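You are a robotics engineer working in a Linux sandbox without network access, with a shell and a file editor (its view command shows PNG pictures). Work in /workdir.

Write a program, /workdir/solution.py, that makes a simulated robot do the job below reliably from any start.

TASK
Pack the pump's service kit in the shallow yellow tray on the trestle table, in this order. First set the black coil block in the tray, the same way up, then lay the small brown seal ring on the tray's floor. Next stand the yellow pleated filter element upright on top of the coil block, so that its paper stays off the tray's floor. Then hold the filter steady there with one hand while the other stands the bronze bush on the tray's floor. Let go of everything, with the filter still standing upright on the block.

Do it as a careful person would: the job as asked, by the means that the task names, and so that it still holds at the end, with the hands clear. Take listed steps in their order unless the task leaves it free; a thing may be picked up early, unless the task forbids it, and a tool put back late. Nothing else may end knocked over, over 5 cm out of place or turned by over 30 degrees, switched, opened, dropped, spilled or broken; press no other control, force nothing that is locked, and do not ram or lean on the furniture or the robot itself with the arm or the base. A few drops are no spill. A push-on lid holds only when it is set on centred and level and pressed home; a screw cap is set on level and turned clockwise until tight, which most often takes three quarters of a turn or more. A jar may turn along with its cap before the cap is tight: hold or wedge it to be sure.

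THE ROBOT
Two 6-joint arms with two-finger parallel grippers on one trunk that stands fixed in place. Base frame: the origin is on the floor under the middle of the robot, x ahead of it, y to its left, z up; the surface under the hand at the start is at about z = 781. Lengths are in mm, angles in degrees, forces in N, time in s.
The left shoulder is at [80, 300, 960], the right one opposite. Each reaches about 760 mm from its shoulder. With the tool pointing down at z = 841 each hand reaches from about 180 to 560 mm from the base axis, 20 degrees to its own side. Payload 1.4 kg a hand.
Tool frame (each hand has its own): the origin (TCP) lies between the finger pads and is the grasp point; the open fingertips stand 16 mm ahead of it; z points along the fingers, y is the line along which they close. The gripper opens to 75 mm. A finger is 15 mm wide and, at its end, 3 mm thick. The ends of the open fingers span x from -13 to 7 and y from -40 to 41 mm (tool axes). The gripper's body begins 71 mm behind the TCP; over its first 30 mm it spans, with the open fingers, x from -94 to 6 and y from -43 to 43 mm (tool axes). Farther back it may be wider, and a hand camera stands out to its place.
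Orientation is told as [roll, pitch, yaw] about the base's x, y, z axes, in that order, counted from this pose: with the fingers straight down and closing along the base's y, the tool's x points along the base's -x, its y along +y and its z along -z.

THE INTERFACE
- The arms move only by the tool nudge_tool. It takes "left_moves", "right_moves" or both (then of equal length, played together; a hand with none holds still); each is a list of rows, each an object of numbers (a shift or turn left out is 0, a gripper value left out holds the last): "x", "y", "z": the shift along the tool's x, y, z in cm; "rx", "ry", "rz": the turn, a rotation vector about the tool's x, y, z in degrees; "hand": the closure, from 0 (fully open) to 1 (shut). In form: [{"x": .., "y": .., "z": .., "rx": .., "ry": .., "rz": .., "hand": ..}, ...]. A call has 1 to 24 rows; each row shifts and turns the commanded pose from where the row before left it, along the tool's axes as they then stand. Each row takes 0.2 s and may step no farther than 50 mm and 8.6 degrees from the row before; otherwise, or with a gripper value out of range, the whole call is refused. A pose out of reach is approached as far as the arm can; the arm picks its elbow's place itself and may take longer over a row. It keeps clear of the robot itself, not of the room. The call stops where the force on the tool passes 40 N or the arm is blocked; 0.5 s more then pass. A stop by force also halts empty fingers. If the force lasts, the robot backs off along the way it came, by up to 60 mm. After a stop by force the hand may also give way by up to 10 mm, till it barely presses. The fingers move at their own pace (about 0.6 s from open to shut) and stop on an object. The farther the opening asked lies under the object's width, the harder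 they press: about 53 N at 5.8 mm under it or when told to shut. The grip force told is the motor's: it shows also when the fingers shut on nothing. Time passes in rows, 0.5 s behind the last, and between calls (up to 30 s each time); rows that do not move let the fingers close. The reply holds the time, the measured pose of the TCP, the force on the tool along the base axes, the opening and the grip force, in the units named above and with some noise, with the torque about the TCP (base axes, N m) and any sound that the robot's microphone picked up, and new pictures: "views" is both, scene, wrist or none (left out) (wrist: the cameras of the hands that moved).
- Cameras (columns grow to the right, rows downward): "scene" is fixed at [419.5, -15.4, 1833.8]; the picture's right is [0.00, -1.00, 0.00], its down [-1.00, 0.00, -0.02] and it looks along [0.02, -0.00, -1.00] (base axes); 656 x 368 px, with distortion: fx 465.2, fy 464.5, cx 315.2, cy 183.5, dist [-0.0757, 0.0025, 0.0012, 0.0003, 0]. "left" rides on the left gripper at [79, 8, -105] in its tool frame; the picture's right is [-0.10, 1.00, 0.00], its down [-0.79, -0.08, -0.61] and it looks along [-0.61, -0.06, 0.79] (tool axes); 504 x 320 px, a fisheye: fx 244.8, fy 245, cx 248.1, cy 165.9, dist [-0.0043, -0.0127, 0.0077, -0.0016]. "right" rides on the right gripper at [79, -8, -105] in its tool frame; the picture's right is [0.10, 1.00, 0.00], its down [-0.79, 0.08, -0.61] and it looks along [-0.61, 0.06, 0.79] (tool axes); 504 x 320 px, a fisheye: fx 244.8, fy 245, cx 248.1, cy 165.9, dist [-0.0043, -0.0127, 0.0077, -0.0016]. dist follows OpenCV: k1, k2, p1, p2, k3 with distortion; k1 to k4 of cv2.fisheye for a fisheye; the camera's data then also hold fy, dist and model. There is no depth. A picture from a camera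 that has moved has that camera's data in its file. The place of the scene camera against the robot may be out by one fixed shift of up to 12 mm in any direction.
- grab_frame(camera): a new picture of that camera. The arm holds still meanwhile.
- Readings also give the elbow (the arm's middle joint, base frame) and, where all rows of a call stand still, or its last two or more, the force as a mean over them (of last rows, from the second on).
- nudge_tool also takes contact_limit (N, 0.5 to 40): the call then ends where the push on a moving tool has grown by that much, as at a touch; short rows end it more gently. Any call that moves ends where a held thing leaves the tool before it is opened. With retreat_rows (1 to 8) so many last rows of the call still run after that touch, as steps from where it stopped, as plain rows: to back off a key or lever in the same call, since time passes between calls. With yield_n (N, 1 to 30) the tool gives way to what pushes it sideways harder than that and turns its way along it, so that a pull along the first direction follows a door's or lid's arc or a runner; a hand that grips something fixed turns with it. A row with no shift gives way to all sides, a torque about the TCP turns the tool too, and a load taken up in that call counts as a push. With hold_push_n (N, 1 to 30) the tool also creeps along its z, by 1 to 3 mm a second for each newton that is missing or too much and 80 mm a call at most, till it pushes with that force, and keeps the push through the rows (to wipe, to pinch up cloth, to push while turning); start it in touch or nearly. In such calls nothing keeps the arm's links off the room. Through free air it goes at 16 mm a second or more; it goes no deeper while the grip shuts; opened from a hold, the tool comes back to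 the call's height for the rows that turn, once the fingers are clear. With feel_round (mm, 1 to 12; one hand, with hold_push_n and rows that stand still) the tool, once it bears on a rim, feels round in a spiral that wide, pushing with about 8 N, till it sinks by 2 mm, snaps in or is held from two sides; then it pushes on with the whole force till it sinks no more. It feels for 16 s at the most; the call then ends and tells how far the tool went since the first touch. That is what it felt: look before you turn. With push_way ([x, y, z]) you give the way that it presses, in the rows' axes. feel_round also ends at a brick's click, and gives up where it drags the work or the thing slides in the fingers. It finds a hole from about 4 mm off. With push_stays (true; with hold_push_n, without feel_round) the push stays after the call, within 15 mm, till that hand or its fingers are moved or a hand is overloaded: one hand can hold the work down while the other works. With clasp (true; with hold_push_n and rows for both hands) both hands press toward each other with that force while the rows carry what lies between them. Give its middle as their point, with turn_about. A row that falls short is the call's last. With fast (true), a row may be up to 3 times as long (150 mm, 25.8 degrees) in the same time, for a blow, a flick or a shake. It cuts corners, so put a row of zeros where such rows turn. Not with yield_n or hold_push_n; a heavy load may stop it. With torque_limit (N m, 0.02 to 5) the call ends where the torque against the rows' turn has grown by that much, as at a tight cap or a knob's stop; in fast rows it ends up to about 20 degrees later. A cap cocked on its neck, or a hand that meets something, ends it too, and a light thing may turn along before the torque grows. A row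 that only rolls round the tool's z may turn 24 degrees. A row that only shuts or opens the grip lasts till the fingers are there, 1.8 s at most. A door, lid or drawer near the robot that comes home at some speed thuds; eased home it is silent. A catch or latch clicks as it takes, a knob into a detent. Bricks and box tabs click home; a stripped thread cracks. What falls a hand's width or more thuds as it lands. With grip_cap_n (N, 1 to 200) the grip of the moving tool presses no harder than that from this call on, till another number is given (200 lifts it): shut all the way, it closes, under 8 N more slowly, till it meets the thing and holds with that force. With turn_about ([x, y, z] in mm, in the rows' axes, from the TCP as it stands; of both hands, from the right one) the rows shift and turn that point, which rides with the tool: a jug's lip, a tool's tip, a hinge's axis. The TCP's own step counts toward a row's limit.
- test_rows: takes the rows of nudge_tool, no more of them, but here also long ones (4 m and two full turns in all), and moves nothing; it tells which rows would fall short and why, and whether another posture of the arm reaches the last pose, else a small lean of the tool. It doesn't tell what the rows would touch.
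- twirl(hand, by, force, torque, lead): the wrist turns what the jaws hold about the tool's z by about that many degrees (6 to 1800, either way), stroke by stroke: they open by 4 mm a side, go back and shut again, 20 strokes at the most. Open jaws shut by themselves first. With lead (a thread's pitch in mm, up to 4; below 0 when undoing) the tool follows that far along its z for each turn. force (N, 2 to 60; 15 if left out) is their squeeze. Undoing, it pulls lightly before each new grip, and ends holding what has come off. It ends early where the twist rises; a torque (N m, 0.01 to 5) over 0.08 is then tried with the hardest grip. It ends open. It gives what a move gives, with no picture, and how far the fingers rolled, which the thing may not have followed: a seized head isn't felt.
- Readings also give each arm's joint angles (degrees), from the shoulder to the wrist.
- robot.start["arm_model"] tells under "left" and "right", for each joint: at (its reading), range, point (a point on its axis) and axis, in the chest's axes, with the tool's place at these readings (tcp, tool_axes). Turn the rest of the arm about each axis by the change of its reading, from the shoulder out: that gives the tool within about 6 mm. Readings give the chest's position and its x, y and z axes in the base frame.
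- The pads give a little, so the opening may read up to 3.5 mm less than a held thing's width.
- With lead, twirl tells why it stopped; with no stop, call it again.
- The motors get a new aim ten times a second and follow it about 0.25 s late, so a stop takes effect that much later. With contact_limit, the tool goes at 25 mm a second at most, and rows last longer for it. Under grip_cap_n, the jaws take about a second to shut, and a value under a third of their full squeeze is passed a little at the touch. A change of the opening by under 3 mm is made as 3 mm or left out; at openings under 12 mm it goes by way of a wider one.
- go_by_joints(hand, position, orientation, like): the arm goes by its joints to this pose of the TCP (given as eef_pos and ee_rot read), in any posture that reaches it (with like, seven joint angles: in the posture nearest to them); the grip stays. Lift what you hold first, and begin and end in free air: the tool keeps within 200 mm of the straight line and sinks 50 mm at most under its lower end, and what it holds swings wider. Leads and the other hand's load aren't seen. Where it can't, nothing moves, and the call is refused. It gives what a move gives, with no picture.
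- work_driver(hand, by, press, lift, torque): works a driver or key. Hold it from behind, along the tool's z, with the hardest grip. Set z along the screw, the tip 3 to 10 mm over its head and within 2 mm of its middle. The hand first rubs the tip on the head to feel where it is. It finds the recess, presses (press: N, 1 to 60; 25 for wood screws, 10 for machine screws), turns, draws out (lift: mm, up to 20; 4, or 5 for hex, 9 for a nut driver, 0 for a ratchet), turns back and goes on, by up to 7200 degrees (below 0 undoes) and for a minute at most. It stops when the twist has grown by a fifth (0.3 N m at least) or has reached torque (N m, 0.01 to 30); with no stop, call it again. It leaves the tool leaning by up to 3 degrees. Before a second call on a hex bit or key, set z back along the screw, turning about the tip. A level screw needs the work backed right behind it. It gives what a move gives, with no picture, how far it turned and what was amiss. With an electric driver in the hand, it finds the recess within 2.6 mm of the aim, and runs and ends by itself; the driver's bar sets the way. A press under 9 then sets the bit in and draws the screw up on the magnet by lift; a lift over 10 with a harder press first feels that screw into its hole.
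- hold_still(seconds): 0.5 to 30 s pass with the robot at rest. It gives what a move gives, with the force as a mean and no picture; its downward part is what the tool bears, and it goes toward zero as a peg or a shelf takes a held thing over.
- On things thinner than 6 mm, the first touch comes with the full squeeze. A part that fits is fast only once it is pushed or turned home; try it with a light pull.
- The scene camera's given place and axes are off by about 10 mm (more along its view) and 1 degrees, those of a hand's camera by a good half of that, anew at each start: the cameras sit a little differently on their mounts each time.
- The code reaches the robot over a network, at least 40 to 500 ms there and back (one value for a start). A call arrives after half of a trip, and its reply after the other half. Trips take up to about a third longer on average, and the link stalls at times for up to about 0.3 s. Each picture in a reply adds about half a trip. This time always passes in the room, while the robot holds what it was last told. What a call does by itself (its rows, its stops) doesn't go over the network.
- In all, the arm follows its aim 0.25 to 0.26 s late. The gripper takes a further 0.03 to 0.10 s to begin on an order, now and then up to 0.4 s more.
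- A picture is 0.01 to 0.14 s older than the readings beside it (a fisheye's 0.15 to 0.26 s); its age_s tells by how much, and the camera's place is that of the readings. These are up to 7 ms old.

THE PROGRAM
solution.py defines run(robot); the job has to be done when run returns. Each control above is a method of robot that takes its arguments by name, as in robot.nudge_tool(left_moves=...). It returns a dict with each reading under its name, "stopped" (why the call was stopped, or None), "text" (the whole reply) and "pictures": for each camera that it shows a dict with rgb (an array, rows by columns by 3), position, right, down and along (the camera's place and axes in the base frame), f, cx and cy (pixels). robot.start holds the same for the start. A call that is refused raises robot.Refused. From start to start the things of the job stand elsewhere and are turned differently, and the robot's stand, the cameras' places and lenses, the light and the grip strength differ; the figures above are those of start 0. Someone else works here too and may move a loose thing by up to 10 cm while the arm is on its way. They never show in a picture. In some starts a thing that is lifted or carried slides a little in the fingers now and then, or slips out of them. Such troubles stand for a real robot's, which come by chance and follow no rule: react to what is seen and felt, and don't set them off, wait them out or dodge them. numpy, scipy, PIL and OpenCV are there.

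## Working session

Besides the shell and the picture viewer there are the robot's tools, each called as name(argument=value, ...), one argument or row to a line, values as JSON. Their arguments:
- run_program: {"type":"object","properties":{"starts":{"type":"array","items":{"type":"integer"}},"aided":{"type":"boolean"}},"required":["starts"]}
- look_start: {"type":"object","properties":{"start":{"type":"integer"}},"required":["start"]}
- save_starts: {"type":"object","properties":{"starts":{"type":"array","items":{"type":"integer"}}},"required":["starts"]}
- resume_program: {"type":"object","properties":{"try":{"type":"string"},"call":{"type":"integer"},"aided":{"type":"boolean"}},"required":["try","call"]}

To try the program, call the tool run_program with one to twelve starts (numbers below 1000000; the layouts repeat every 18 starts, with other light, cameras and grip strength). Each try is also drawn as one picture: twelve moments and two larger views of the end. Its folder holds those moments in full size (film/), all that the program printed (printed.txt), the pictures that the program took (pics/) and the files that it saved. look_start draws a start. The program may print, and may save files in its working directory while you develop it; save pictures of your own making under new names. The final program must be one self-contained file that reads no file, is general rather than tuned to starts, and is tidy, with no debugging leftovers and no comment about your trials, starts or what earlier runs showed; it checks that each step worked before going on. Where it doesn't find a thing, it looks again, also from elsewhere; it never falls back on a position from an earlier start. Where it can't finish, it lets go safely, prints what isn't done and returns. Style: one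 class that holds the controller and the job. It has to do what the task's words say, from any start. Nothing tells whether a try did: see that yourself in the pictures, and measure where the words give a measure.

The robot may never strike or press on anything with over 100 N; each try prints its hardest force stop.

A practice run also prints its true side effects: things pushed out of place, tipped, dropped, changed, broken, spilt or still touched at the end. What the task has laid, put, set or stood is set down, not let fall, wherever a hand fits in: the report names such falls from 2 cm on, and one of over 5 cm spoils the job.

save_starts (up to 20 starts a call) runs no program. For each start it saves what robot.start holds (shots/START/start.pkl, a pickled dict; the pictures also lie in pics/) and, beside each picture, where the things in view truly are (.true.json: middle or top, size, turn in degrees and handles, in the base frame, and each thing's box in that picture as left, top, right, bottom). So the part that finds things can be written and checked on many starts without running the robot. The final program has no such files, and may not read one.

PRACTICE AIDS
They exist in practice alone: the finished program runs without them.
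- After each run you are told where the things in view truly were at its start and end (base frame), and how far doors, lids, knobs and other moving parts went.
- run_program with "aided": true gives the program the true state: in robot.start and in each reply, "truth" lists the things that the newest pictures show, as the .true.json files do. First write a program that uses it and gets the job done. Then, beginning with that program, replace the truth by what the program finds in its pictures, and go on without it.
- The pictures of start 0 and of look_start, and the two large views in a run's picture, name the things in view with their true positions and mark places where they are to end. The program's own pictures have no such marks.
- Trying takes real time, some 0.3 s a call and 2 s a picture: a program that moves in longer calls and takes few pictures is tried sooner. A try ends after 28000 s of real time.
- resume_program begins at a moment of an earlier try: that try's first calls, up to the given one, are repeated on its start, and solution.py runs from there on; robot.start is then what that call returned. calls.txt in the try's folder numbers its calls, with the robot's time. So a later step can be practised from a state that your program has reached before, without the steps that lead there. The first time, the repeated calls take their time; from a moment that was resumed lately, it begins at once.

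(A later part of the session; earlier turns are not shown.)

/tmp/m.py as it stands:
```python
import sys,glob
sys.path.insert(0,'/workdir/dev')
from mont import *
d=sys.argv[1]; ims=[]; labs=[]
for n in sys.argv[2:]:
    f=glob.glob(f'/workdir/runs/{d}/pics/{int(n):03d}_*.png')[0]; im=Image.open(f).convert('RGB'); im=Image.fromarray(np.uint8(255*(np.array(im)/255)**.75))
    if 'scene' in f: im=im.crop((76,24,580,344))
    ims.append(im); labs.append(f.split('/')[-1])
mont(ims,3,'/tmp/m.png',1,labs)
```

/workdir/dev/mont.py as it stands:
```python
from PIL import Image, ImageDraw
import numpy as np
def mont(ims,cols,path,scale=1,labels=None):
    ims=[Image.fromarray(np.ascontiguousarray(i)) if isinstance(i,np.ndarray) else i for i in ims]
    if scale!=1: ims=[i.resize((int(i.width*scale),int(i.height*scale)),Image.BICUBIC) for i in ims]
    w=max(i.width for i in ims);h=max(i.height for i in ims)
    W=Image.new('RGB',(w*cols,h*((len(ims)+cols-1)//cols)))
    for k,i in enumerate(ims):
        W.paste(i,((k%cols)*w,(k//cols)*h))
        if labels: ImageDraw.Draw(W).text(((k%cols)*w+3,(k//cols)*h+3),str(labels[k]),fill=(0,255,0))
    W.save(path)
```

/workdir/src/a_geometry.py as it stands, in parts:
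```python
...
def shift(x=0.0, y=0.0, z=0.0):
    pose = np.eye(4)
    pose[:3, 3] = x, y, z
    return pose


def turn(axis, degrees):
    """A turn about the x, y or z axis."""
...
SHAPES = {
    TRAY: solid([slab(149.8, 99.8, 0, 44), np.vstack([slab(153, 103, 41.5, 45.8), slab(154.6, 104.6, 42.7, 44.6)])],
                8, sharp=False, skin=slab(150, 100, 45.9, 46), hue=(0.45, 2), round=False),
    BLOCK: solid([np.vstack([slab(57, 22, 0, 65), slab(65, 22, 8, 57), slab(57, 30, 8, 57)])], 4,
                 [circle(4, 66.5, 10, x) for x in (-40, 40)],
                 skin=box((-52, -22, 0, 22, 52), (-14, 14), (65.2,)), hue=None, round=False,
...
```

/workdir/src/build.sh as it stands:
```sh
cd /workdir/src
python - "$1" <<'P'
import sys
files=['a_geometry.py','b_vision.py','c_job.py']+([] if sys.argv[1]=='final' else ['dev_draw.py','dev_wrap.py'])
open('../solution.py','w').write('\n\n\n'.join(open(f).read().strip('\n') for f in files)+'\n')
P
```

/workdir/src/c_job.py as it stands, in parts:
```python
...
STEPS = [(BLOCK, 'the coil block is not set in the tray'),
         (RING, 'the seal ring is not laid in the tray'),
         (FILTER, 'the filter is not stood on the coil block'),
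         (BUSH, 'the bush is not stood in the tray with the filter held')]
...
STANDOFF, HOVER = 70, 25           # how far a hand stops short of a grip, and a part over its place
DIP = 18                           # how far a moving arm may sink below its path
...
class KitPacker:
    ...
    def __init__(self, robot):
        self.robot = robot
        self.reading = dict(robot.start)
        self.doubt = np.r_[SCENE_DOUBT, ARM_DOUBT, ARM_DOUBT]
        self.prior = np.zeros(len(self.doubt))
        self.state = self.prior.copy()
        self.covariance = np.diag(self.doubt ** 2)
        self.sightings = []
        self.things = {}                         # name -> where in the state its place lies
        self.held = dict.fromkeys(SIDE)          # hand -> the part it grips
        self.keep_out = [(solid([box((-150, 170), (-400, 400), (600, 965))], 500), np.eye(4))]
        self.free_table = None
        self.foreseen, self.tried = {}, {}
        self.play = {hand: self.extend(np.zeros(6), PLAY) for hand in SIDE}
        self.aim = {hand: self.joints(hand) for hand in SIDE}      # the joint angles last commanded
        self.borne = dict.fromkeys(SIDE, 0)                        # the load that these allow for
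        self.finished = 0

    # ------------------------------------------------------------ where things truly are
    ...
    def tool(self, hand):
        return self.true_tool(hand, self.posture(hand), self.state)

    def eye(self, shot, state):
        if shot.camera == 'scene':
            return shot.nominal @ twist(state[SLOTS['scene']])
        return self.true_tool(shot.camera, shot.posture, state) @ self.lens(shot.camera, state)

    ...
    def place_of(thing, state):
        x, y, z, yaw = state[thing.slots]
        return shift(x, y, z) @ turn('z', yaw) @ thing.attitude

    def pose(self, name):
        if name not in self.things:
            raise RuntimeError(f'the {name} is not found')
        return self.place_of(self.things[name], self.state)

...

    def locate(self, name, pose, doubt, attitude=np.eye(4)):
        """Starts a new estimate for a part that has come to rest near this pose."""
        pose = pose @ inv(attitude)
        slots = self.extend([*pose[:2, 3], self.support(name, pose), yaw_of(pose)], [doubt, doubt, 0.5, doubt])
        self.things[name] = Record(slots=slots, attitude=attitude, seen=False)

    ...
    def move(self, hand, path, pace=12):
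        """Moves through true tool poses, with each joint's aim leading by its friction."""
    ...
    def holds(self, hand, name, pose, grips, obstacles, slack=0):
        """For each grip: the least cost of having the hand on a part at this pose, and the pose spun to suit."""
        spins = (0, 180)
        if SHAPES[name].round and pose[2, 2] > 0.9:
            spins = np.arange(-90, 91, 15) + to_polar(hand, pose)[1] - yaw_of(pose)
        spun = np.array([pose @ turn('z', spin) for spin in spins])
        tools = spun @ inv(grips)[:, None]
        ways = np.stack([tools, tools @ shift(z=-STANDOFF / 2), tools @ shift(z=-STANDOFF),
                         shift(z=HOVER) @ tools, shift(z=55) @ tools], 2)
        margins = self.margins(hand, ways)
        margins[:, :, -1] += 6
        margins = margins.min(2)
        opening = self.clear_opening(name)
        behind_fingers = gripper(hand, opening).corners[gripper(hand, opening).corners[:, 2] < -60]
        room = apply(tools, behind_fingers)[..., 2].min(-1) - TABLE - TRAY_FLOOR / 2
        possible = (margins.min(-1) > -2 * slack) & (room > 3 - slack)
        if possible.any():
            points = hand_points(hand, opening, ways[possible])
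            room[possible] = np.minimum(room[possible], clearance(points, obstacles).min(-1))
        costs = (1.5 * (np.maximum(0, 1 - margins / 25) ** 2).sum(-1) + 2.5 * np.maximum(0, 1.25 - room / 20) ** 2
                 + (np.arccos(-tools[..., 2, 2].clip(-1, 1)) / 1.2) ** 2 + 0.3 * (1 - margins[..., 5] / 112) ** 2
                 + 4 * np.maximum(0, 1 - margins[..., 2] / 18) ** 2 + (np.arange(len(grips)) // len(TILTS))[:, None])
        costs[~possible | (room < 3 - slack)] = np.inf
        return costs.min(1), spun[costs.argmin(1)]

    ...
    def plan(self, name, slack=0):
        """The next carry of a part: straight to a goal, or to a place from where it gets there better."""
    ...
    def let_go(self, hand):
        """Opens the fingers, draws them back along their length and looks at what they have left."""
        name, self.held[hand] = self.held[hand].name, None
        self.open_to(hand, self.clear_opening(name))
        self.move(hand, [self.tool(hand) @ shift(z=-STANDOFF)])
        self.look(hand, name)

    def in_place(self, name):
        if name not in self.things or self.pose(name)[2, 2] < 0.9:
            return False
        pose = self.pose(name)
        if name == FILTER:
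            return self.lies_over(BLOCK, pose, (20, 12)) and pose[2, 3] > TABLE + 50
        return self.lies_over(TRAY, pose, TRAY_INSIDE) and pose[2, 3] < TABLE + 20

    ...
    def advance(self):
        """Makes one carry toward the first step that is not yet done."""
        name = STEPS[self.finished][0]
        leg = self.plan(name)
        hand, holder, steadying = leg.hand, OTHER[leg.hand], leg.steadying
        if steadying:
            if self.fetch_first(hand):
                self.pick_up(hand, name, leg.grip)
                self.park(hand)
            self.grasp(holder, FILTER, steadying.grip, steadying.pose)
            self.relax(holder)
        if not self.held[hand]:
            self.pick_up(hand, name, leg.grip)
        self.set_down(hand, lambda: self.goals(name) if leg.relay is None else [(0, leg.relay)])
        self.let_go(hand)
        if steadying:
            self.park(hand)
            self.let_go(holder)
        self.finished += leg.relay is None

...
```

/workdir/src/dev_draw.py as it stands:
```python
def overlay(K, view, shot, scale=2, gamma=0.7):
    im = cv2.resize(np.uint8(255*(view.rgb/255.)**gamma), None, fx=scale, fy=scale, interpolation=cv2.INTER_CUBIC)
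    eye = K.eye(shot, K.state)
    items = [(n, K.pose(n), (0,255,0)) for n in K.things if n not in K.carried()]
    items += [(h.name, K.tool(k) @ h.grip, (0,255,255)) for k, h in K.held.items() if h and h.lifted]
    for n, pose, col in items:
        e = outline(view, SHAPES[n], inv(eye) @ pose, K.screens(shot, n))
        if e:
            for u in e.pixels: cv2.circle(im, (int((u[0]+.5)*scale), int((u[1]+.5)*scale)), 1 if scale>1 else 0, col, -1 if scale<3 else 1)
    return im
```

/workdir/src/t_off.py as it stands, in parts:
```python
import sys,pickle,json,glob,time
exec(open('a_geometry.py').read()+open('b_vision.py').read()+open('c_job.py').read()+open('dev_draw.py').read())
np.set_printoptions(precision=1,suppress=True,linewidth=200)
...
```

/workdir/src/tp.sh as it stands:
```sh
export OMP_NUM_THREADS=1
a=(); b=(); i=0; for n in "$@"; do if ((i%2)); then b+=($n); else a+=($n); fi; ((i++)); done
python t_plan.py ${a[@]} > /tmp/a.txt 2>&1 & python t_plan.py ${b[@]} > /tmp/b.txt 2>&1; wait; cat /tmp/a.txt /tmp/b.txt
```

View /tmp/m.png

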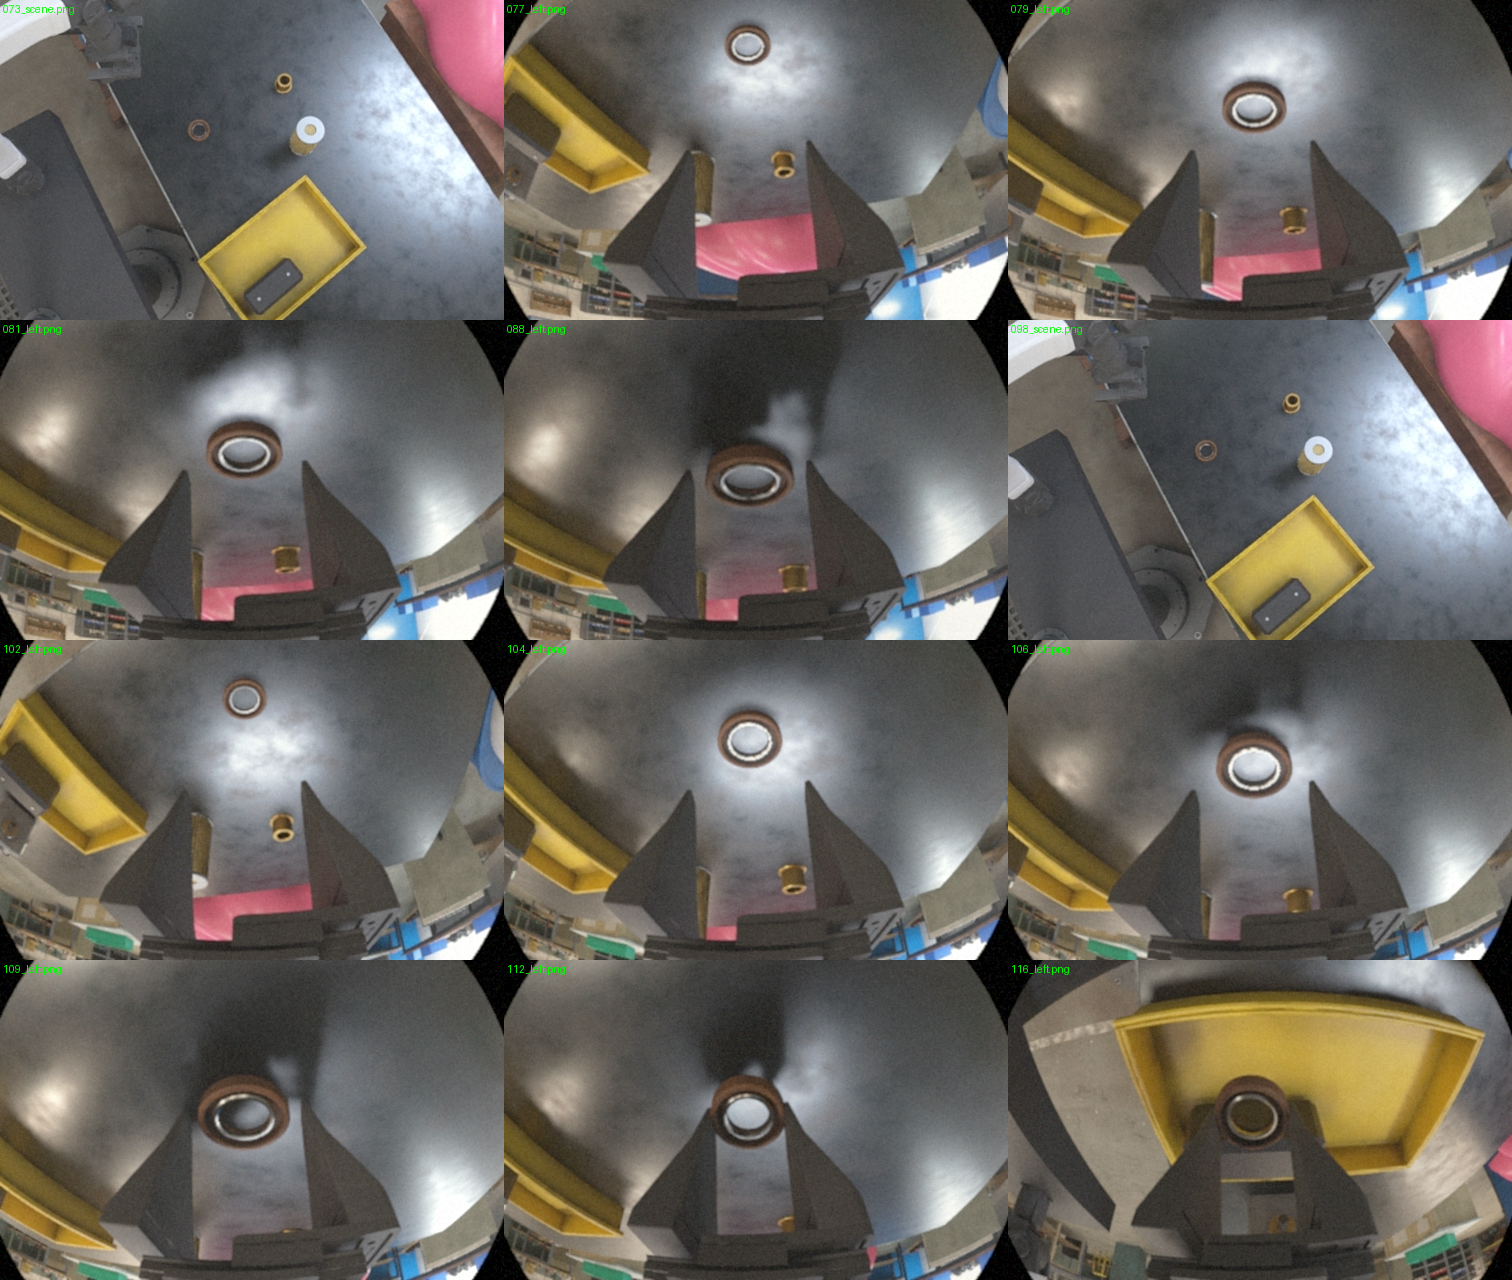

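```bash
cd /workdir/src; cp c_job.py ../dev/c_job_before_v2.py; cat ed.py; python - <<'E'
s=open('c_job.py').read()
def sub(a,b):
    global s
    assert s.count(a)==1,(s.count(a),a)
    s=s.replace(a,b)
sub("        self.finished = 0\n","        self.attempts = dict.fromkeys(SHAPES, 0)\n        self.finished = 0                        # how many of the steps are done\n")
sub("""        name = STEPS[self.finished][0]
        leg = self.plan(name)
""","""        name = STEPS[self.finished][0]
        self.attempts[name] += 1
        if self.attempts[name] > 4 and self.in_place(name):      # it has slipped into place and cannot be taken up
            self.finished += 1
            return
        leg = self.plan(name)
""")
sub("        self.move(hand, [self.tool(hand) @ shift(z=-STANDOFF)])\n","        self.move(hand, [shift(z=DIP / 2) @ self.tool(hand) @ shift(z=-STANDOFF)])\n")
sub("        return shift(x, y, z) @ turn('z', yaw) @ thing.attitude\n","        return shift(x, y, z) @ turn('z', yaw)\n")
sub("""    def locate(self, name, pose, doubt, attitude=np.eye(4)):""","""    def locate(self, name, pose, doubt):""")
sub("        pose = pose @ inv(attitude)\n","")
sub("Record(slots=slots, attitude=attitude, seen=False)","Record(slots=slots, seen=False)")
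sub("if SHAPES[name].round and pose[2, 2] > 0.9:","if SHAPES[name].round:")
sub("if name not in self.things or self.pose(name)[2, 2] < 0.9:","if name not in self.things:")
open('c_job.py','w').write(s)
E
grep -n attitude *.py; time bash tp.sh 0 1 2 3 4 5 6 7 8 9 10 11 12 13 14 15 16 17 | cut -c1-330
```

```text
def sub(path, *pairs):
    s=open(path).read()
    for a,b in zip(pairs[::2],pairs[1::2]):
        assert s.count(a)==1,(s.count(a),a)
        s=s.replace(a,b)
    open(path,'w').write(s)
def method(path,name,text):
    import re
    s=open(path).read()
    m=re.search(r'^( *)(@\w+.*\n *)?def '+name+r'\(',s,re.M); assert m,name
    ind=m.group(1)
    body=s.index('def '+name+'(',m.start())
    e=re.search(r'\n\n+(?= {0,%d}\S)'%len(ind),s[body:]); end=body+e.start()
    new=text.strip('\n')
    s=s[:m.start()]+new+s[end:] if new else s[:m.start()]+s[body+e.end():]
    open(path,'w').write(s)
Still running in the background as job /tmp/bash_jobs.1000/4dffe15c0c7d (pid 5698).
```

```bash
tail -22 /tmp/bash_jobs.1000/4dffe15c0c7d/stdout; cat /tmp/bash_jobs.1000/4dffe15c0c7d/stderr
```

```text
    new=text.strip('\n')
    s=s[:m.start()]+new+s[end:] if new else s[:m.start()]+s[body+e.end():]
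    open(path,'w').write(s)
0 R:coil r499 h36 t30 > r553 h1 [  5. -38.] | L:seal r421 h0 t10 > r483 h0 RELAY | R:seal r528 h0 t20 > r440 h0 [-105.  -40.] | R:filt r645 h0 t50 > r549 h0 [  0. -38.] | R:filt r549 h29 t38L:bush r575 h0 t55 > r681 h0 [-87.  38.] |  > r549 h29 [ -0. -38.] | The kit is packed.
[25s] 2 R:coil r444 h38 t10 > r419 h-1 [ 63. -38.] | L:seal r461 h45 t10 > r429 h0 RELAY | R:seal r443 h0 t10 > r396 h75 [30. 40.] | R:filt r576 h0 t38 > r417 h0 [ 61. -38.] | R:filt r417 h30 t20L:bush r634 h0 t44 > r611 h0 [-59.  13.] |  > r417 h30 [ 60. -38.] | The kit is packed.
[62s] 4 R:coil r534 h-21 t20 > r386 h-12 [-56. -37.] | L:seal r386 h0 t20 > r510 h-30 [-60.  40.] | L:filt r624 h0 t44 > r581 h0 [-60. -39.] | R:filt r383 h0 t38L:bush r623 h0 t44 > r605 h-30 [61. 13.] |  > r383 h0 [-60. -38.] | The kit is packed.
[67s] 6 R:coil r496 h-34 t20 > r348 h-4 [-56. -38.] | L:seal r360 h0 t30 > r556 h-30 [-30.  40.] | L:filt r716 h14 t67 > r617 h0 [-59. -39.] | R:filt r345 h15 t38L:bush r528 h0 t44 > r629 h-15 [61. 13.] |  > r345 h15 [-60. -38.] | The kit is packed.
[73s] 8 R:coil r513 h40 t20 > r495 h-11 [ 64. -37.] | L:seal r387 h0 t10 > r483 h0 RELAY | R:seal r528 h0 t20 > r462 h60 [-0. 55.] | R:filt r719 h-30 t82 > r489 h-30 [ 61. -38.] | R:filt r493 h29 t30L:bush r661 h0 t50 > r604 h-15 [-59.  14.] |  > r493 h29 [ 60. -38.] | The kit is packed.
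[58s] 10 R:coil r536 h-51 t30 > r367 h-24 [-55. -36.] | L:seal r285 h-30 t20 > r513 h-45 [-30.  40.] | L:filt r653 h0 t50 > r557 h0 [-59. -38.] | R:filt r364 h0 t38L:bush r579 h0 t38 > r597 h-30 [62. 14.] |  > r364 h0 [-59. -38.] | The kit is packed.
[88s] 12 R:coil r529 h-31 t20 > r532 h-34 [ 63. -36.] | L:seal r460 h0 t10 > r401 h0 RELAY | R:seal r527 h0 t20 > r530 h45 [-0. 40.] | L:filt r683 h0 t60 > r470 h-30 RELAY | R:filt r552 h0 t30 > r530 h0 [ 61. -37.] | R:filt r529 h44 t44L:bush r567 h0 t30 > r575 h15 [-87.  15.] |  > r529 h44 [ 60. -38.] | The kit is packed.
[61s] 14 R:coil r474 h-72 t20 > r465 h-10 [ 64. -37.] | L:seal r289 h-45 t30 > r570 h-30 [ 0. 40.] | L:filt r634 h0 t60 > r673 h0 [ 61. -39.] | L:bush r635 h-15 t44R:filt r462 h29 t30 > r537 h-45 [-95.  14.] |  > r462 h29 [ 60. -38.] | The kit is packed.
[75s] 16 R:coil r490 h-12 t10 > r283 h-24 [-57. -37.] | L:seal r418 h15 t10 > r461 h-30 [-60.  55.] | L:filt r461 h0 t38 > r544 h0 [-59. -39.] | R:filt r281 h29 t44L:bush r526 h0 t30 > r564 h-15 [60. 14.] |  > r281 h29 [-60. -38.] | The kit is packed.
[76s] 1 R:coil r541 h-61 t38 > r573 h5 [ 66. -39.] | R:seal r486 h0 t30 > r533 h-60 [30. 40.] | R:filt r648 h0 t50 > r568 h0 [ 61. -38.] | R:filt r568 h44 t50L:bush r573 h0 t38 > r616 h-15 [-87.  38.] |  > r568 h44 [ 60. -38.] | The kit is packed.
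[48s] 3 L:coil r419 h-17 t38 > r565 h45 [-57.  34.] | L:seal r549 h0 t30 > r438 h0 RELAY | R:seal r526 h0 t20 > r457 h-90 [ -0. -40.] | L:filt r559 h0 t38 > r563 h0 [-58.  36.] | R:filt r429 h14 t50L:bush r695 h0 t55 > r678 h-15 [90. 14.] |  > r429 h14 [-60.  38.] | The kit is packed.
[51s] 5 R:coil r532 h32 t30 > r548 h-12 [ 65. -37.] | R:seal r620 h0 t38 > r421 h-30 [-60. -40.] | R:filt r705 h0 t67 > r544 h-15 [ 61. -38.] | R:filt r544 h44 t44L:bush r429 h0 t30 > r556 h45 [-94.  40.] |  > r544 h44 [ 60. -38.] | The kit is packed.
[40s] 7 R:coil r489 h-36 t20 > r512 h-11 [ 64. -38.] | L:seal r433 h0 t10 > r401 h45 RELAY | R:seal r527 h0 t20 > r501 h60 [30. 40.] | R:filt r528 h15 t30 > r510 h0 [ 61. -38.] | R:filt r509 h44 t44L:bush r661 h0 t50 > r582 h-15 [-59.  13.] |  > r509 h44 [ 60. -38.] | The kit is packed.
[67s] 9 L:coil r507 h-15 t38 > r561 h50 [-57.  34.] | R:seal r563 h0 t30 > r546 h45 [95. 55.] | L:filt r701 h0 t67 > r558 h0 [-60.  38.] | R:bush r571 h-45 t38L:filt r557 h-29 t55 > r523 h0 [ 96. -40.] |  > r557 h-29 [-60.  38.] | The kit is packed.
[61s] 11 R:coil r560 h31 t30 > r480 h-19 [-55. -36.] | R:seal r586 h0 t44 > r627 h-30 [88. 15.] | L:filt r593 h0 t55 > r638 h0 [-60. -39.] | R:filt r476 h59 t50L:bush r527 h0 t44 > r584 h-45 [-59.  40.] |  > r476 h59 [-60. -38.] | The kit is packed.
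[44s] 13 R:coil r499 h-46 t20 > r526 h-7 [ 64. -38.] | L:seal r470 h0 t20 > r481 h0 RELAY | R:seal r528 h0 t20 > r483 h60 [-0. 55.] | L:filt r676 h14 t67 > r701 h0 [ 61. -39.] | R:filt r523 h44 t38L:bush r497 h0 t30 > r546 h-45 [-88.  39.] |  > r523 h44 [ 60. -38.] | The kit is packed.
[61s] 15 R:coil r512 h-12 t20 > r444 h-2 [ 64. -38.] | L:seal r455 h0 t10 > r483 h0 RELAY | R:seal r528 h0 t20 > r421 h75 [30. 40.] | R:filt r660 h-14 t55 > r442 h0 [ 61. -38.] | R:filt r441 h29 t30L:bush r563 h0 t30 > r557 h-30 [-60.  54.] |  > r441 h29 [ 60. -38.] | The kit is packed.
[65s] 17 R:coil r473 h85 t20 > r513 h-6 [ 64. -38.] | L:seal r342 h0 t10 > r401 h0 RELAY | R:seal r527 h0 t20 > r498 h60 [30. 55.] | R:filt r618 h0 t44 > r510 h0 [ 60. -38.] | R:filt r509 h44 t50L:bush r647 h0 t44 > r634 h-15 [-59.  13.] |  > r509 h44 [ 60. -38.] | The kit is packed.
[39s] 

real	9m46.678s
user	17m4.274s
sys	0m29.853s
```

```bash
cd /workdir/src; bash build.sh final; cp ../solution.py ../dev/final_v2.py; awk 'length>120' ../solution.py | wc -l; python -m pyflakes ../solution.py 2>&1 | head; python -c "import ast;ast.parse(open('../solution.py').read())"; wc -l ../solution.py
```

```text
0
python3.13: No module named pyflakes
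1308 ../solution.py
```

run_program(
  starts=[210,211,212,213,214,215,216,217,218,219,220,221],
)

```text
start 210: the program ran to its end; ended at 594 s after 244 calls; force stops 0; side effects: none; picture: runs/010_start210/film.png
truly, at the start (base frame, mm): coil block middle [375.0, 126.0, 813.0], turned -158.0 degrees; kit tray middle [545.0, -157.0, 803.0], turned -25.0 degrees; small shaft seal middle [508.0, 184.0, 786.0], turned 156.0 degrees; filter element middle [705.0, 75.0, 841.0], turned 166.0 degrees; large bronze bush middle [575.0, 54.0, 798.0], turned -78.0 degrees; gear pump middle [492.0, -429.0, 837.0], turned -80.0 degrees; yellow rag middle [553.0, -617.0, 792.0], its own corners [[471.0, -565.0, 784.0], [470.0, -577.0, 789.0], [457.0, -587.0, 791.0], [475.0, -563.0, 801.0]], 28% lying open
truly, at the end (base frame, mm): coil block middle [584.0, -216.0, 817.0], turned 156.0 degrees; kit tray middle [545.0, -157.0, 803.0], turned -25.0 degrees; small shaft seal middle [561.0, -121.0, 790.0], turned 157.0 degrees; filter element middle [588.0, -216.0, 910.0], turned 94.0 degrees; large bronze bush middle [465.0, -104.0, 802.0], turned -82.0 degrees; gear pump middle [492.0, -429.0, 837.0], turned -80.0 degrees; yellow rag middle [553.0, -617.0, 792.0], its own corners [[471.0, -565.0, 784.0], [470.0, -577.0, 789.0], [457.0, -587.0, 791.0], [475.0, -563.0, 801.0]], 28% lying open
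Trying again: the coil block is not where it was.
The kit is packed.

start 211: the program ran to its end; ended at 467 s after 200 calls; force stops 0; side effects: none; picture: runs/010_start211/film.png
truly, at the start (base frame, mm): coil block middle [437.0, 28.0, 813.0], turned 175.0 degrees; kit tray middle [506.0, -149.0, 803.0], turned 6.0 degrees; small shaft seal middle [534.0, 289.0, 786.0], turned 174.0 degrees; filter element middle [687.0, 47.0, 841.0], turned 51.0 degrees; large bronze bush middle [544.0, 172.0, 798.0], turned 41.0 degrees; gear pump middle [542.0, -379.0, 837.0], turned -80.0 degrees; yellow rag middle [603.0, -567.0, 792.0], its own corners [[521.0, -515.0, 784.0], [520.0, -527.0, 789.0], [507.0, -537.0, 791.0], [525.0, -513.0, 801.0]], 28% lying open
truly, at the end (base frame, mm): coil block middle [571.0, -180.0, 817.0], turned -174.0 degrees; kit tray middle [506.0, -149.0, 803.0], turned 6.0 degrees; small shaft seal middle [452.0, -210.0, 790.0], turned 56.0 degrees; filter element middle [573.0, -184.0, 910.0], turned 14.0 degrees; large bronze bush middle [416.0, -121.0, 802.0], turned -39.0 degrees; gear pump middle [542.0, -379.0, 837.0], turned -80.0 degrees; yellow rag middle [603.0, -567.0, 792.0], its own corners [[521.0, -515.0, 784.0], [520.0, -527.0, 789.0], [507.0, -537.0, 791.0], [525.0, -513.0, 801.0]], 28% lying open
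The kit is packed.

start 212: the program ran to its end; ended at 125 s after 41 calls; force stops 0; side effects: none; picture: runs/010_start212/film.png
truly, at the start (base frame, mm): coil block middle [355.0, 72.0, 813.0], turned 159.0 degrees; kit tray middle [450.0, -164.0, 803.0], turned -178.0 degrees; small shaft seal middle [346.0, 235.0, 786.0], turned 47.0 degrees; filter element middle [657.0, 86.0, 841.0], turned 25.0 degrees; large bronze bush middle [614.0, -19.0, 798.0], turned -77.0 degrees; gear pump middle [492.0, -429.0, 837.0], turned -80.0 degrees; yellow rag middle [553.0, -617.0, 792.0], its own corners [[471.0, -565.0, 784.0], [470.0, -577.0, 789.0], [457.0, -587.0, 791.0], [475.0, -563.0, 801.0]], 28% lying open
truly, at the end (base frame, mm): coil block middle [360.0, 76.0, 813.0], turned 159.0 degrees; kit tray middle [450.0, -164.0, 803.0], turned -178.0 degrees; small shaft seal middle [346.0, 235.0, 786.0], turned 47.0 degrees; filter element middle [657.0, 86.0, 841.0], turned 25.0 degrees; large bronze bush middle [614.0, -19.0, 798.0], turned -77.0 degrees; hardener pail middle [500.0, 810.0, 924.0], turned -60.0 degrees; pail lid middle [500.0, 810.0, 1075.0], turned -60.0 degrees
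Trying again: the coil block has left the fingers.
Trying again: the right arm finds no clear way.
Trying again: the right arm finds no clear way.
Trying again: the right arm finds no clear way.
Trying again: the right arm finds no clear way.
Trying again: the right arm finds no clear way.
Trying again: the right arm finds no clear way.
Trying again: the right arm finds no clear way.
Trying again: the right arm finds no clear way.
Trying again: the right arm finds no clear way.
Trying again: the right arm finds no clear way.
Trying again: the right arm finds no clear way.
Trying again: the right arm finds no clear way.
Trying again: the right arm finds no clear way.
Trying again: the right arm finds no clear way.
Trying again: the right arm finds no clear way.
Trying again: the right arm finds no clear way.
Trying again: the right arm finds no clear way.
Trying again: the right arm finds no clear way.
Trying again: the right arm finds no clear way.
The hands are not clear: the right arm finds no clear way.
Not done: the coil block is not set in the tray.
Not done: the seal ring is not laid in the tray.
Not done: the filter is not stood on the coil block.
Not done: the bush is not stood in the tray with the filter held.

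start 213: the program ran to its end; ended at 585 s after 249 calls; force stops 0; side effects: none; picture: runs/010_start213/film.png
truly, at the start (base frame, mm): coil block middle [459.0, 23.0, 813.0], turned 26.0 degrees; kit tray middle [436.0, -215.0, 803.0], turned -176.0 degrees; small shaft seal middle [488.0, 138.0, 786.0], turned -178.0 degrees; filter element middle [649.0, -2.0, 841.0], turned 86.0 degrees; large bronze bush middle [586.0, 90.0, 798.0], turned -158.0 degrees; gear pump middle [492.0, -479.0, 837.0], turned -80.0 degrees; yellow rag middle [553.0, -667.0, 792.0], its own corners [[471.0, -615.0, 784.0], [470.0, -627.0, 789.0], [457.0, -637.0, 791.0], [475.0, -613.0, 801.0]], 28% lying open
truly, at the end (base frame, mm): coil block middle [497.0, -246.0, 817.0], turned 5.0 degrees; kit tray middle [436.0, -215.0, 803.0], turned -176.0 degrees; small shaft seal middle [462.0, -172.0, 790.0], turned -133.0 degrees; filter element middle [504.0, -245.0, 910.0], turned 66.0 degrees; large bronze bush middle [346.0, -204.0, 802.0], turned 143.0 degrees; gear pump middle [492.0, -479.0, 837.0], turned -80.0 degrees; yellow rag middle [553.0, -667.0, 792.0], its own corners [[471.0, -615.0, 784.0], [470.0, -627.0, 789.0], [457.0, -637.0, 791.0], [475.0, -613.0, 801.0]], 28% lying open; hardener pail middle [500.0, 760.0, 924.0], turned -60.0 degrees; pail lid middle [500.0, 760.0, 1075.0], turned -60.0 degrees
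Trying again: the filter element has moved.
Trying again: the bush has left the fingers.
The kit is packed.

start 214: the program ran to its end; ended at 416 s after 172 calls; force stops 0; side effects: none; picture: runs/010_start214/film.png
truly, at the start (base frame, mm): coil block middle [297.0, 130.0, 813.0], turned -131.0 degrees; kit tray middle [374.0, -142.0, 803.0], turned -179.0 degrees; small shaft seal middle [480.0, 290.0, 786.0], turned 147.0 degrees; filter element middle [506.0, 182.0, 841.0], turned -84.0 degrees; large bronze bush middle [577.0, 185.0, 798.0], turned 93.0 degrees; gear pump middle [442.0, -379.0, 837.0], turned -80.0 degrees; yellow rag middle [503.0, -567.0, 792.0], its own corners [[421.0, -515.0, 784.0], [420.0, -527.0, 789.0], [407.0, -537.0, 791.0], [425.0, -513.0, 801.0]], 28% lying open
truly, at the end (base frame, mm): coil block middle [376.0, -179.0, 817.0], turned -179.0 degrees; kit tray middle [374.0, -142.0, 803.0], turned -179.0 degrees; small shaft seal middle [314.0, -87.0, 790.0], turned 47.0 degrees; filter element middle [377.0, -183.0, 910.0], turned -130.0 degrees; large bronze bush middle [463.0, -103.0, 802.0], turned 30.0 degrees; gear pump middle [442.0, -379.0, 837.0], turned -80.0 degrees; yellow rag middle [503.0, -567.0, 792.0], its own corners [[421.0, -515.0, 784.0], [420.0, -527.0, 789.0], [407.0, -537.0, 791.0], [425.0, -513.0, 801.0]], 28% lying open
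The kit is packed.

start 215: the program ran to its end; ended at 611 s after 270 calls; force stops 0; side effects: none; picture: runs/010_start215/film.png
truly, at the start (base frame, mm): coil block middle [439.0, -16.0, 813.0], turned -58.0 degrees; kit tray middle [510.0, -220.0, 803.0], turned 178.0 degrees; small shaft seal middle [383.0, 179.0, 786.0], turned -16.0 degrees; filter element middle [559.0, 66.0, 841.0], turned -129.0 degrees; large bronze bush middle [692.0, 142.0, 798.0], turned -63.0 degrees; gear pump middle [492.0, -429.0, 837.0], turned -80.0 degrees; yellow rag middle [553.0, -617.0, 792.0], its own corners [[471.0, -565.0, 784.0], [470.0, -577.0, 789.0], [457.0, -587.0, 791.0], [475.0, -563.0, 801.0]], 28% lying open
truly, at the end (base frame, mm): coil block middle [569.0, -261.0, 817.0], turned -1.0 degrees; kit tray middle [510.0, -220.0, 803.0], turned 178.0 degrees; small shaft seal middle [537.0, -183.0, 790.0], turned -27.0 degrees; filter element middle [576.0, -262.0, 910.0], turned -161.0 degrees; large bronze bush middle [452.0, -201.0, 802.0], turned -130.0 degrees; gear pump middle [492.0, -429.0, 837.0], turned -80.0 degrees; yellow rag middle [553.0, -617.0, 792.0], its own corners [[471.0, -565.0, 784.0], [470.0, -577.0, 789.0], [457.0, -587.0, 791.0], [475.0, -563.0, 801.0]], 28% lying open
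Trying again: the coil block has moved.
Trying again: the coil block has left the fingers.
The kit is packed.

start 216: the program ran to its end; ended at 509 s after 234 calls; force stops 0; side effects: none; picture: runs/010_start216/film.png
truly, at the start (base frame, mm): coil block middle [465.0, -8.0, 813.0], turned 72.0 degrees; kit tray middle [608.0, -253.0, 803.0], turned 2.0 degrees; small shaft seal middle [479.0, 237.0, 786.0], turned -46.0 degrees; filter element middle [634.0, -5.0, 841.0], turned -74.0 degrees; large bronze bush middle [617.0, 118.0, 798.0], turned -155.0 degrees; gear pump middle [492.0, -479.0, 837.0], turned -80.0 degrees; yellow rag middle [553.0, -667.0, 792.0], its own corners [[471.0, -615.0, 784.0], [470.0, -627.0, 789.0], [457.0, -637.0, 791.0], [475.0, -613.0, 801.0]], 28% lying open
truly, at the end (base frame, mm): coil block middle [610.0, -290.0, 817.0], turned 2.0 degrees; kit tray middle [608.0, -253.0, 803.0], turned 2.0 degrees; small shaft seal middle [501.0, -297.0, 790.0], turned -108.0 degrees; filter element middle [615.0, -290.0, 910.0], turned -104.0 degrees; large bronze bush middle [504.0, -206.0, 802.0], turned 164.0 degrees; gear pump middle [492.0, -479.0, 837.0], turned -80.0 degrees; yellow rag middle [553.0, -667.0, 792.0], its own corners [[471.0, -615.0, 784.0], [470.0, -627.0, 789.0], [457.0, -637.0, 791.0], [475.0, -613.0, 801.0]], 28% lying open; hardener pail middle [500.0, 760.0, 924.0], turned -60.0 degrees; pail lid middle [500.0, 760.0, 1075.0], turned -60.0 degrees
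Trying again: the seal ring has left the fingers.
Trying again: the bush has left the fingers.
The kit is packed.

start 217: the program ran to its end; ended at 392 s after 173 calls; force stops 0; side effects: none; picture: runs/010_start217/film.png
truly, at the start (base frame, mm): coil block middle [491.0, 28.0, 813.0], turned -24.0 degrees; kit tray middle [554.0, -190.0, 803.0], turned 14.0 degrees; small shaft seal middle [357.0, 92.0, 786.0], turned -143.0 degrees; filter element middle [629.0, 12.0, 841.0], turned -17.0 degrees; large bronze bush middle [629.0, 204.0, 798.0], turned 118.0 degrees; gear pump middle [492.0, -429.0, 837.0], turned -80.0 degrees; yellow rag middle [553.0, -617.0, 792.0], its own corners [[471.0, -565.0, 784.0], [470.0, -577.0, 789.0], [457.0, -587.0, 791.0], [475.0, -563.0, 801.0]], 28% lying open
truly, at the end (base frame, mm): coil block middle [623.0, -216.0, 817.0], turned 14.0 degrees; kit tray middle [554.0, -190.0, 803.0], turned 14.0 degrees; small shaft seal middle [574.0, -143.0, 790.0], turned 167.0 degrees; filter element middle [631.0, -215.0, 910.0], turned -38.0 degrees; large bronze bush middle [465.0, -180.0, 802.0], turned 62.0 degrees; gear pump middle [492.0, -429.0, 837.0], turned -80.0 degrees; yellow rag middle [553.0, -617.0, 792.0], its own corners [[471.0, -565.0, 784.0], [470.0, -577.0, 789.0], [457.0, -587.0, 791.0], [475.0, -563.0, 801.0]], 28% lying open; hardener pail middle [500.0, 810.0, 924.0], turned -60.0 degrees
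The kit is packed.

start 218: the program ran to its end; ended at 732 s after 316 calls; force stops 0; side effects: none; picture: runs/010_start218/film.png
truly, at the start (base frame, mm): coil block middle [368.0, 21.0, 813.0], turned -95.0 degrees; kit tray middle [417.0, -252.0, 803.0], turned 0.0 degrees; small shaft seal middle [488.0, 124.0, 786.0], turned -17.0 degrees; filter element middle [537.0, 24.0, 841.0], turned 170.0 degrees; large bronze bush middle [669.0, 107.0, 798.0], turned -128.0 degrees; gear pump middle [492.0, -479.0, 837.0], turned -80.0 degrees; yellow rag middle [553.0, -667.0, 792.0], its own corners [[471.0, -615.0, 784.0], [470.0, -627.0, 789.0], [457.0, -637.0, 791.0], [475.0, -613.0, 801.0]], 28% lying open
truly, at the end (base frame, mm): coil block middle [477.0, -290.0, 817.0], turned 180.0 degrees; kit tray middle [417.0, -252.0, 803.0], turned 0.0 degrees; small shaft seal middle [415.0, -213.0, 790.0], turned -43.0 degrees; filter element middle [484.0, -288.0, 910.0], turned 137.0 degrees; large bronze bush middle [325.0, -240.0, 802.0], turned 148.0 degrees; gear pump middle [492.0, -479.0, 837.0], turned -80.0 degrees; yellow rag middle [553.0, -667.0, 792.0], its own corners [[471.0, -615.0, 784.0], [470.0, -627.0, 789.0], [457.0, -637.0, 791.0], [475.0, -613.0, 801.0]], 28% lying open; hardener pail middle [500.0, 760.0, 924.0], turned -60.0 degrees; pail lid middle [500.0, 760.0, 1075.0], turned -60.0 degrees
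Trying again: the bush has left the fingers.
Trying again: the bush has left the fingers.
Trying again: the bush has left the fingers.
The kit is packed.

start 219: the program ran to its end; ended at 654 s after 256 calls; force stops 0; side effects: none; picture: runs/010_start219/film.png
truly, at the start (base frame, mm): coil block middle [424.0, 92.0, 813.0], turned -47.0 degrees; kit tray middle [504.0, -148.0, 803.0], turned 179.0 degrees; small shaft seal middle [615.0, 296.0, 786.0], turned 94.0 degrees; filter element middle [577.0, 87.0, 841.0], turned 165.0 degrees; large bronze bush middle [762.0, 222.0, 798.0], turned 13.0 degrees; gear pump middle [542.0, -379.0, 837.0], turned -80.0 degrees; yellow rag middle [603.0, -567.0, 792.0], its own corners [[521.0, -515.0, 784.0], [520.0, -527.0, 789.0], [507.0, -537.0, 791.0], [525.0, -513.0, 801.0]], 28% lying open
truly, at the end (base frame, mm): coil block middle [445.0, -108.0, 817.0], turned -1.0 degrees; kit tray middle [504.0, -148.0, 803.0], turned 179.0 degrees; small shaft seal middle [502.0, -189.0, 790.0], turned -27.0 degrees; filter element middle [447.0, -111.0, 910.0], turned 141.0 degrees; large bronze bush middle [597.0, -139.0, 802.0], turned -35.0 degrees; gear pump middle [542.0, -379.0, 837.0], turned -80.0 degrees; yellow rag middle [603.0, -567.0, 792.0], its own corners [[521.0, -515.0, 784.0], [520.0, -527.0, 789.0], [507.0, -537.0, 791.0], [525.0, -513.0, 801.0]], 28% lying open
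Trying again: the coil block is not where it was.
Trying again: stopped in row 4 (left hand): the arm was blocked; the commanded pose is now the measured one.
The kit is packed.

start 220: the program ran to its end; ended at 392 s after 173 calls; force stops 0; side effects: none; picture: runs/010_start220/film.png
truly, at the start (base frame, mm): coil block middle [415.0, 100.0, 813.0], turned -153.0 degrees; kit tray middle [470.0, -112.0, 803.0], turned 9.0 degrees; small shaft seal middle [446.0, 238.0, 786.0], turned -56.0 degrees; filter element middle [648.0, 89.0, 841.0], turned -64.0 degrees; large bronze bush middle [685.0, 241.0, 798.0], turned -58.0 degrees; gear pump middle [492.0, -379.0, 837.0], turned -80.0 degrees; yellow rag middle [553.0, -567.0, 792.0], its own corners [[471.0, -515.0, 784.0], [470.0, -527.0, 789.0], [457.0, -537.0, 791.0], [475.0, -513.0, 801.0]], 28% lying open
truly, at the end (base frame, mm): coil block middle [416.0, -159.0, 817.0], turned -171.0 degrees; kit tray middle [470.0, -112.0, 803.0], turned 9.0 degrees; small shaft seal middle [404.0, -85.0, 790.0], turned -124.0 degrees; filter element middle [415.0, -157.0, 910.0], turned -97.0 degrees; large bronze bush middle [528.0, -88.0, 802.0], turned -121.0 degrees; gear pump middle [492.0, -379.0, 837.0], turned -80.0 degrees; yellow rag middle [553.0, -567.0, 792.0], its own corners [[471.0, -515.0, 784.0], [470.0, -527.0, 789.0], [457.0, -537.0, 791.0], [475.0, -513.0, 801.0]], 28% lying open
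The kit is packed.

start 221: the program ran to its end; ended at 383 s after 169 calls; force stops 0; side effects: none; picture: runs/010_start221/film.png
truly, at the start (base frame, mm): coil block middle [413.0, 99.0, 813.0], turned -99.0 degrees; kit tray middle [534.0, -151.0, 803.0], turned 179.0 degrees; small shaft seal middle [362.0, 250.0, 786.0], turned -86.0 degrees; filter element middle [583.0, 174.0, 841.0], turned 42.0 degrees; large bronze bush middle [493.0, 298.0, 798.0], turned -60.0 degrees; gear pump middle [442.0, -379.0, 837.0], turned -80.0 degrees; yellow rag middle [503.0, -567.0, 792.0], its own corners [[421.0, -515.0, 784.0], [420.0, -527.0, 789.0], [407.0, -537.0, 791.0], [425.0, -513.0, 801.0]], 28% lying open
truly, at the end (base frame, mm): coil block middle [595.0, -190.0, 817.0], turned 179.0 degrees; kit tray middle [534.0, -151.0, 803.0], turned 179.0 degrees; small shaft seal middle [473.0, -191.0, 790.0], turned -163.0 degrees; filter element middle [600.0, -187.0, 910.0], turned -8.0 degrees; large bronze bush middle [443.0, -111.0, 802.0], turned -90.0 degrees; gear pump middle [442.0, -379.0, 837.0], turned -80.0 degrees; yellow rag middle [503.0, -567.0, 792.0], its own corners [[421.0, -515.0, 784.0], [420.0, -527.0, 789.0], [407.0, -537.0, 791.0], [425.0, -513.0, 801.0]], 28% lying open
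The kit is packed.
```

```bash
cd /workdir/runs; diff /workdir/solution.py /workdir/dev/final_v2.py && echo same; ls 010_start212/pics | grep png | tr '\n' ' '; echo; cat 010_start212/calls.txt | tail -16 | tr '\n' ';'; python /tmp/m.py 010_start212 $(ls 010_start212/pics | grep png | awk -F_ '$1+0>=30 {print $1+0}' | head -9)
```

```text
same
000_left.png 000_right.png 000_scene.png 007_scene.png 011_left.png 014_left.png 017_left.png 024_right.png 026_right.png 029_right.png 034_scene.png 038_right.png 041_right.png 043_right.png 046_right.png 050_right.png 055_right.png 
26 100.5 s nudge_tool;27 102.1 s nudge_tool;28 102.2 s grab_frame;29 106.0 s nudge_tool;30 106.1 s grab_frame;31 109.2 s nudge_tool;32 109.3 s grab_frame;33 112.1 s nudge_tool;34 112.2 s grab_frame;35 114.9 s nudge_tool;36 118.9 s nudge_tool;37 119.0 s grab_frame;38 121.0 s nudge_tool;39 122.6 s nudge_tool;40 125.2 s nudge_tool;41 125.4 s grab_frame;
```

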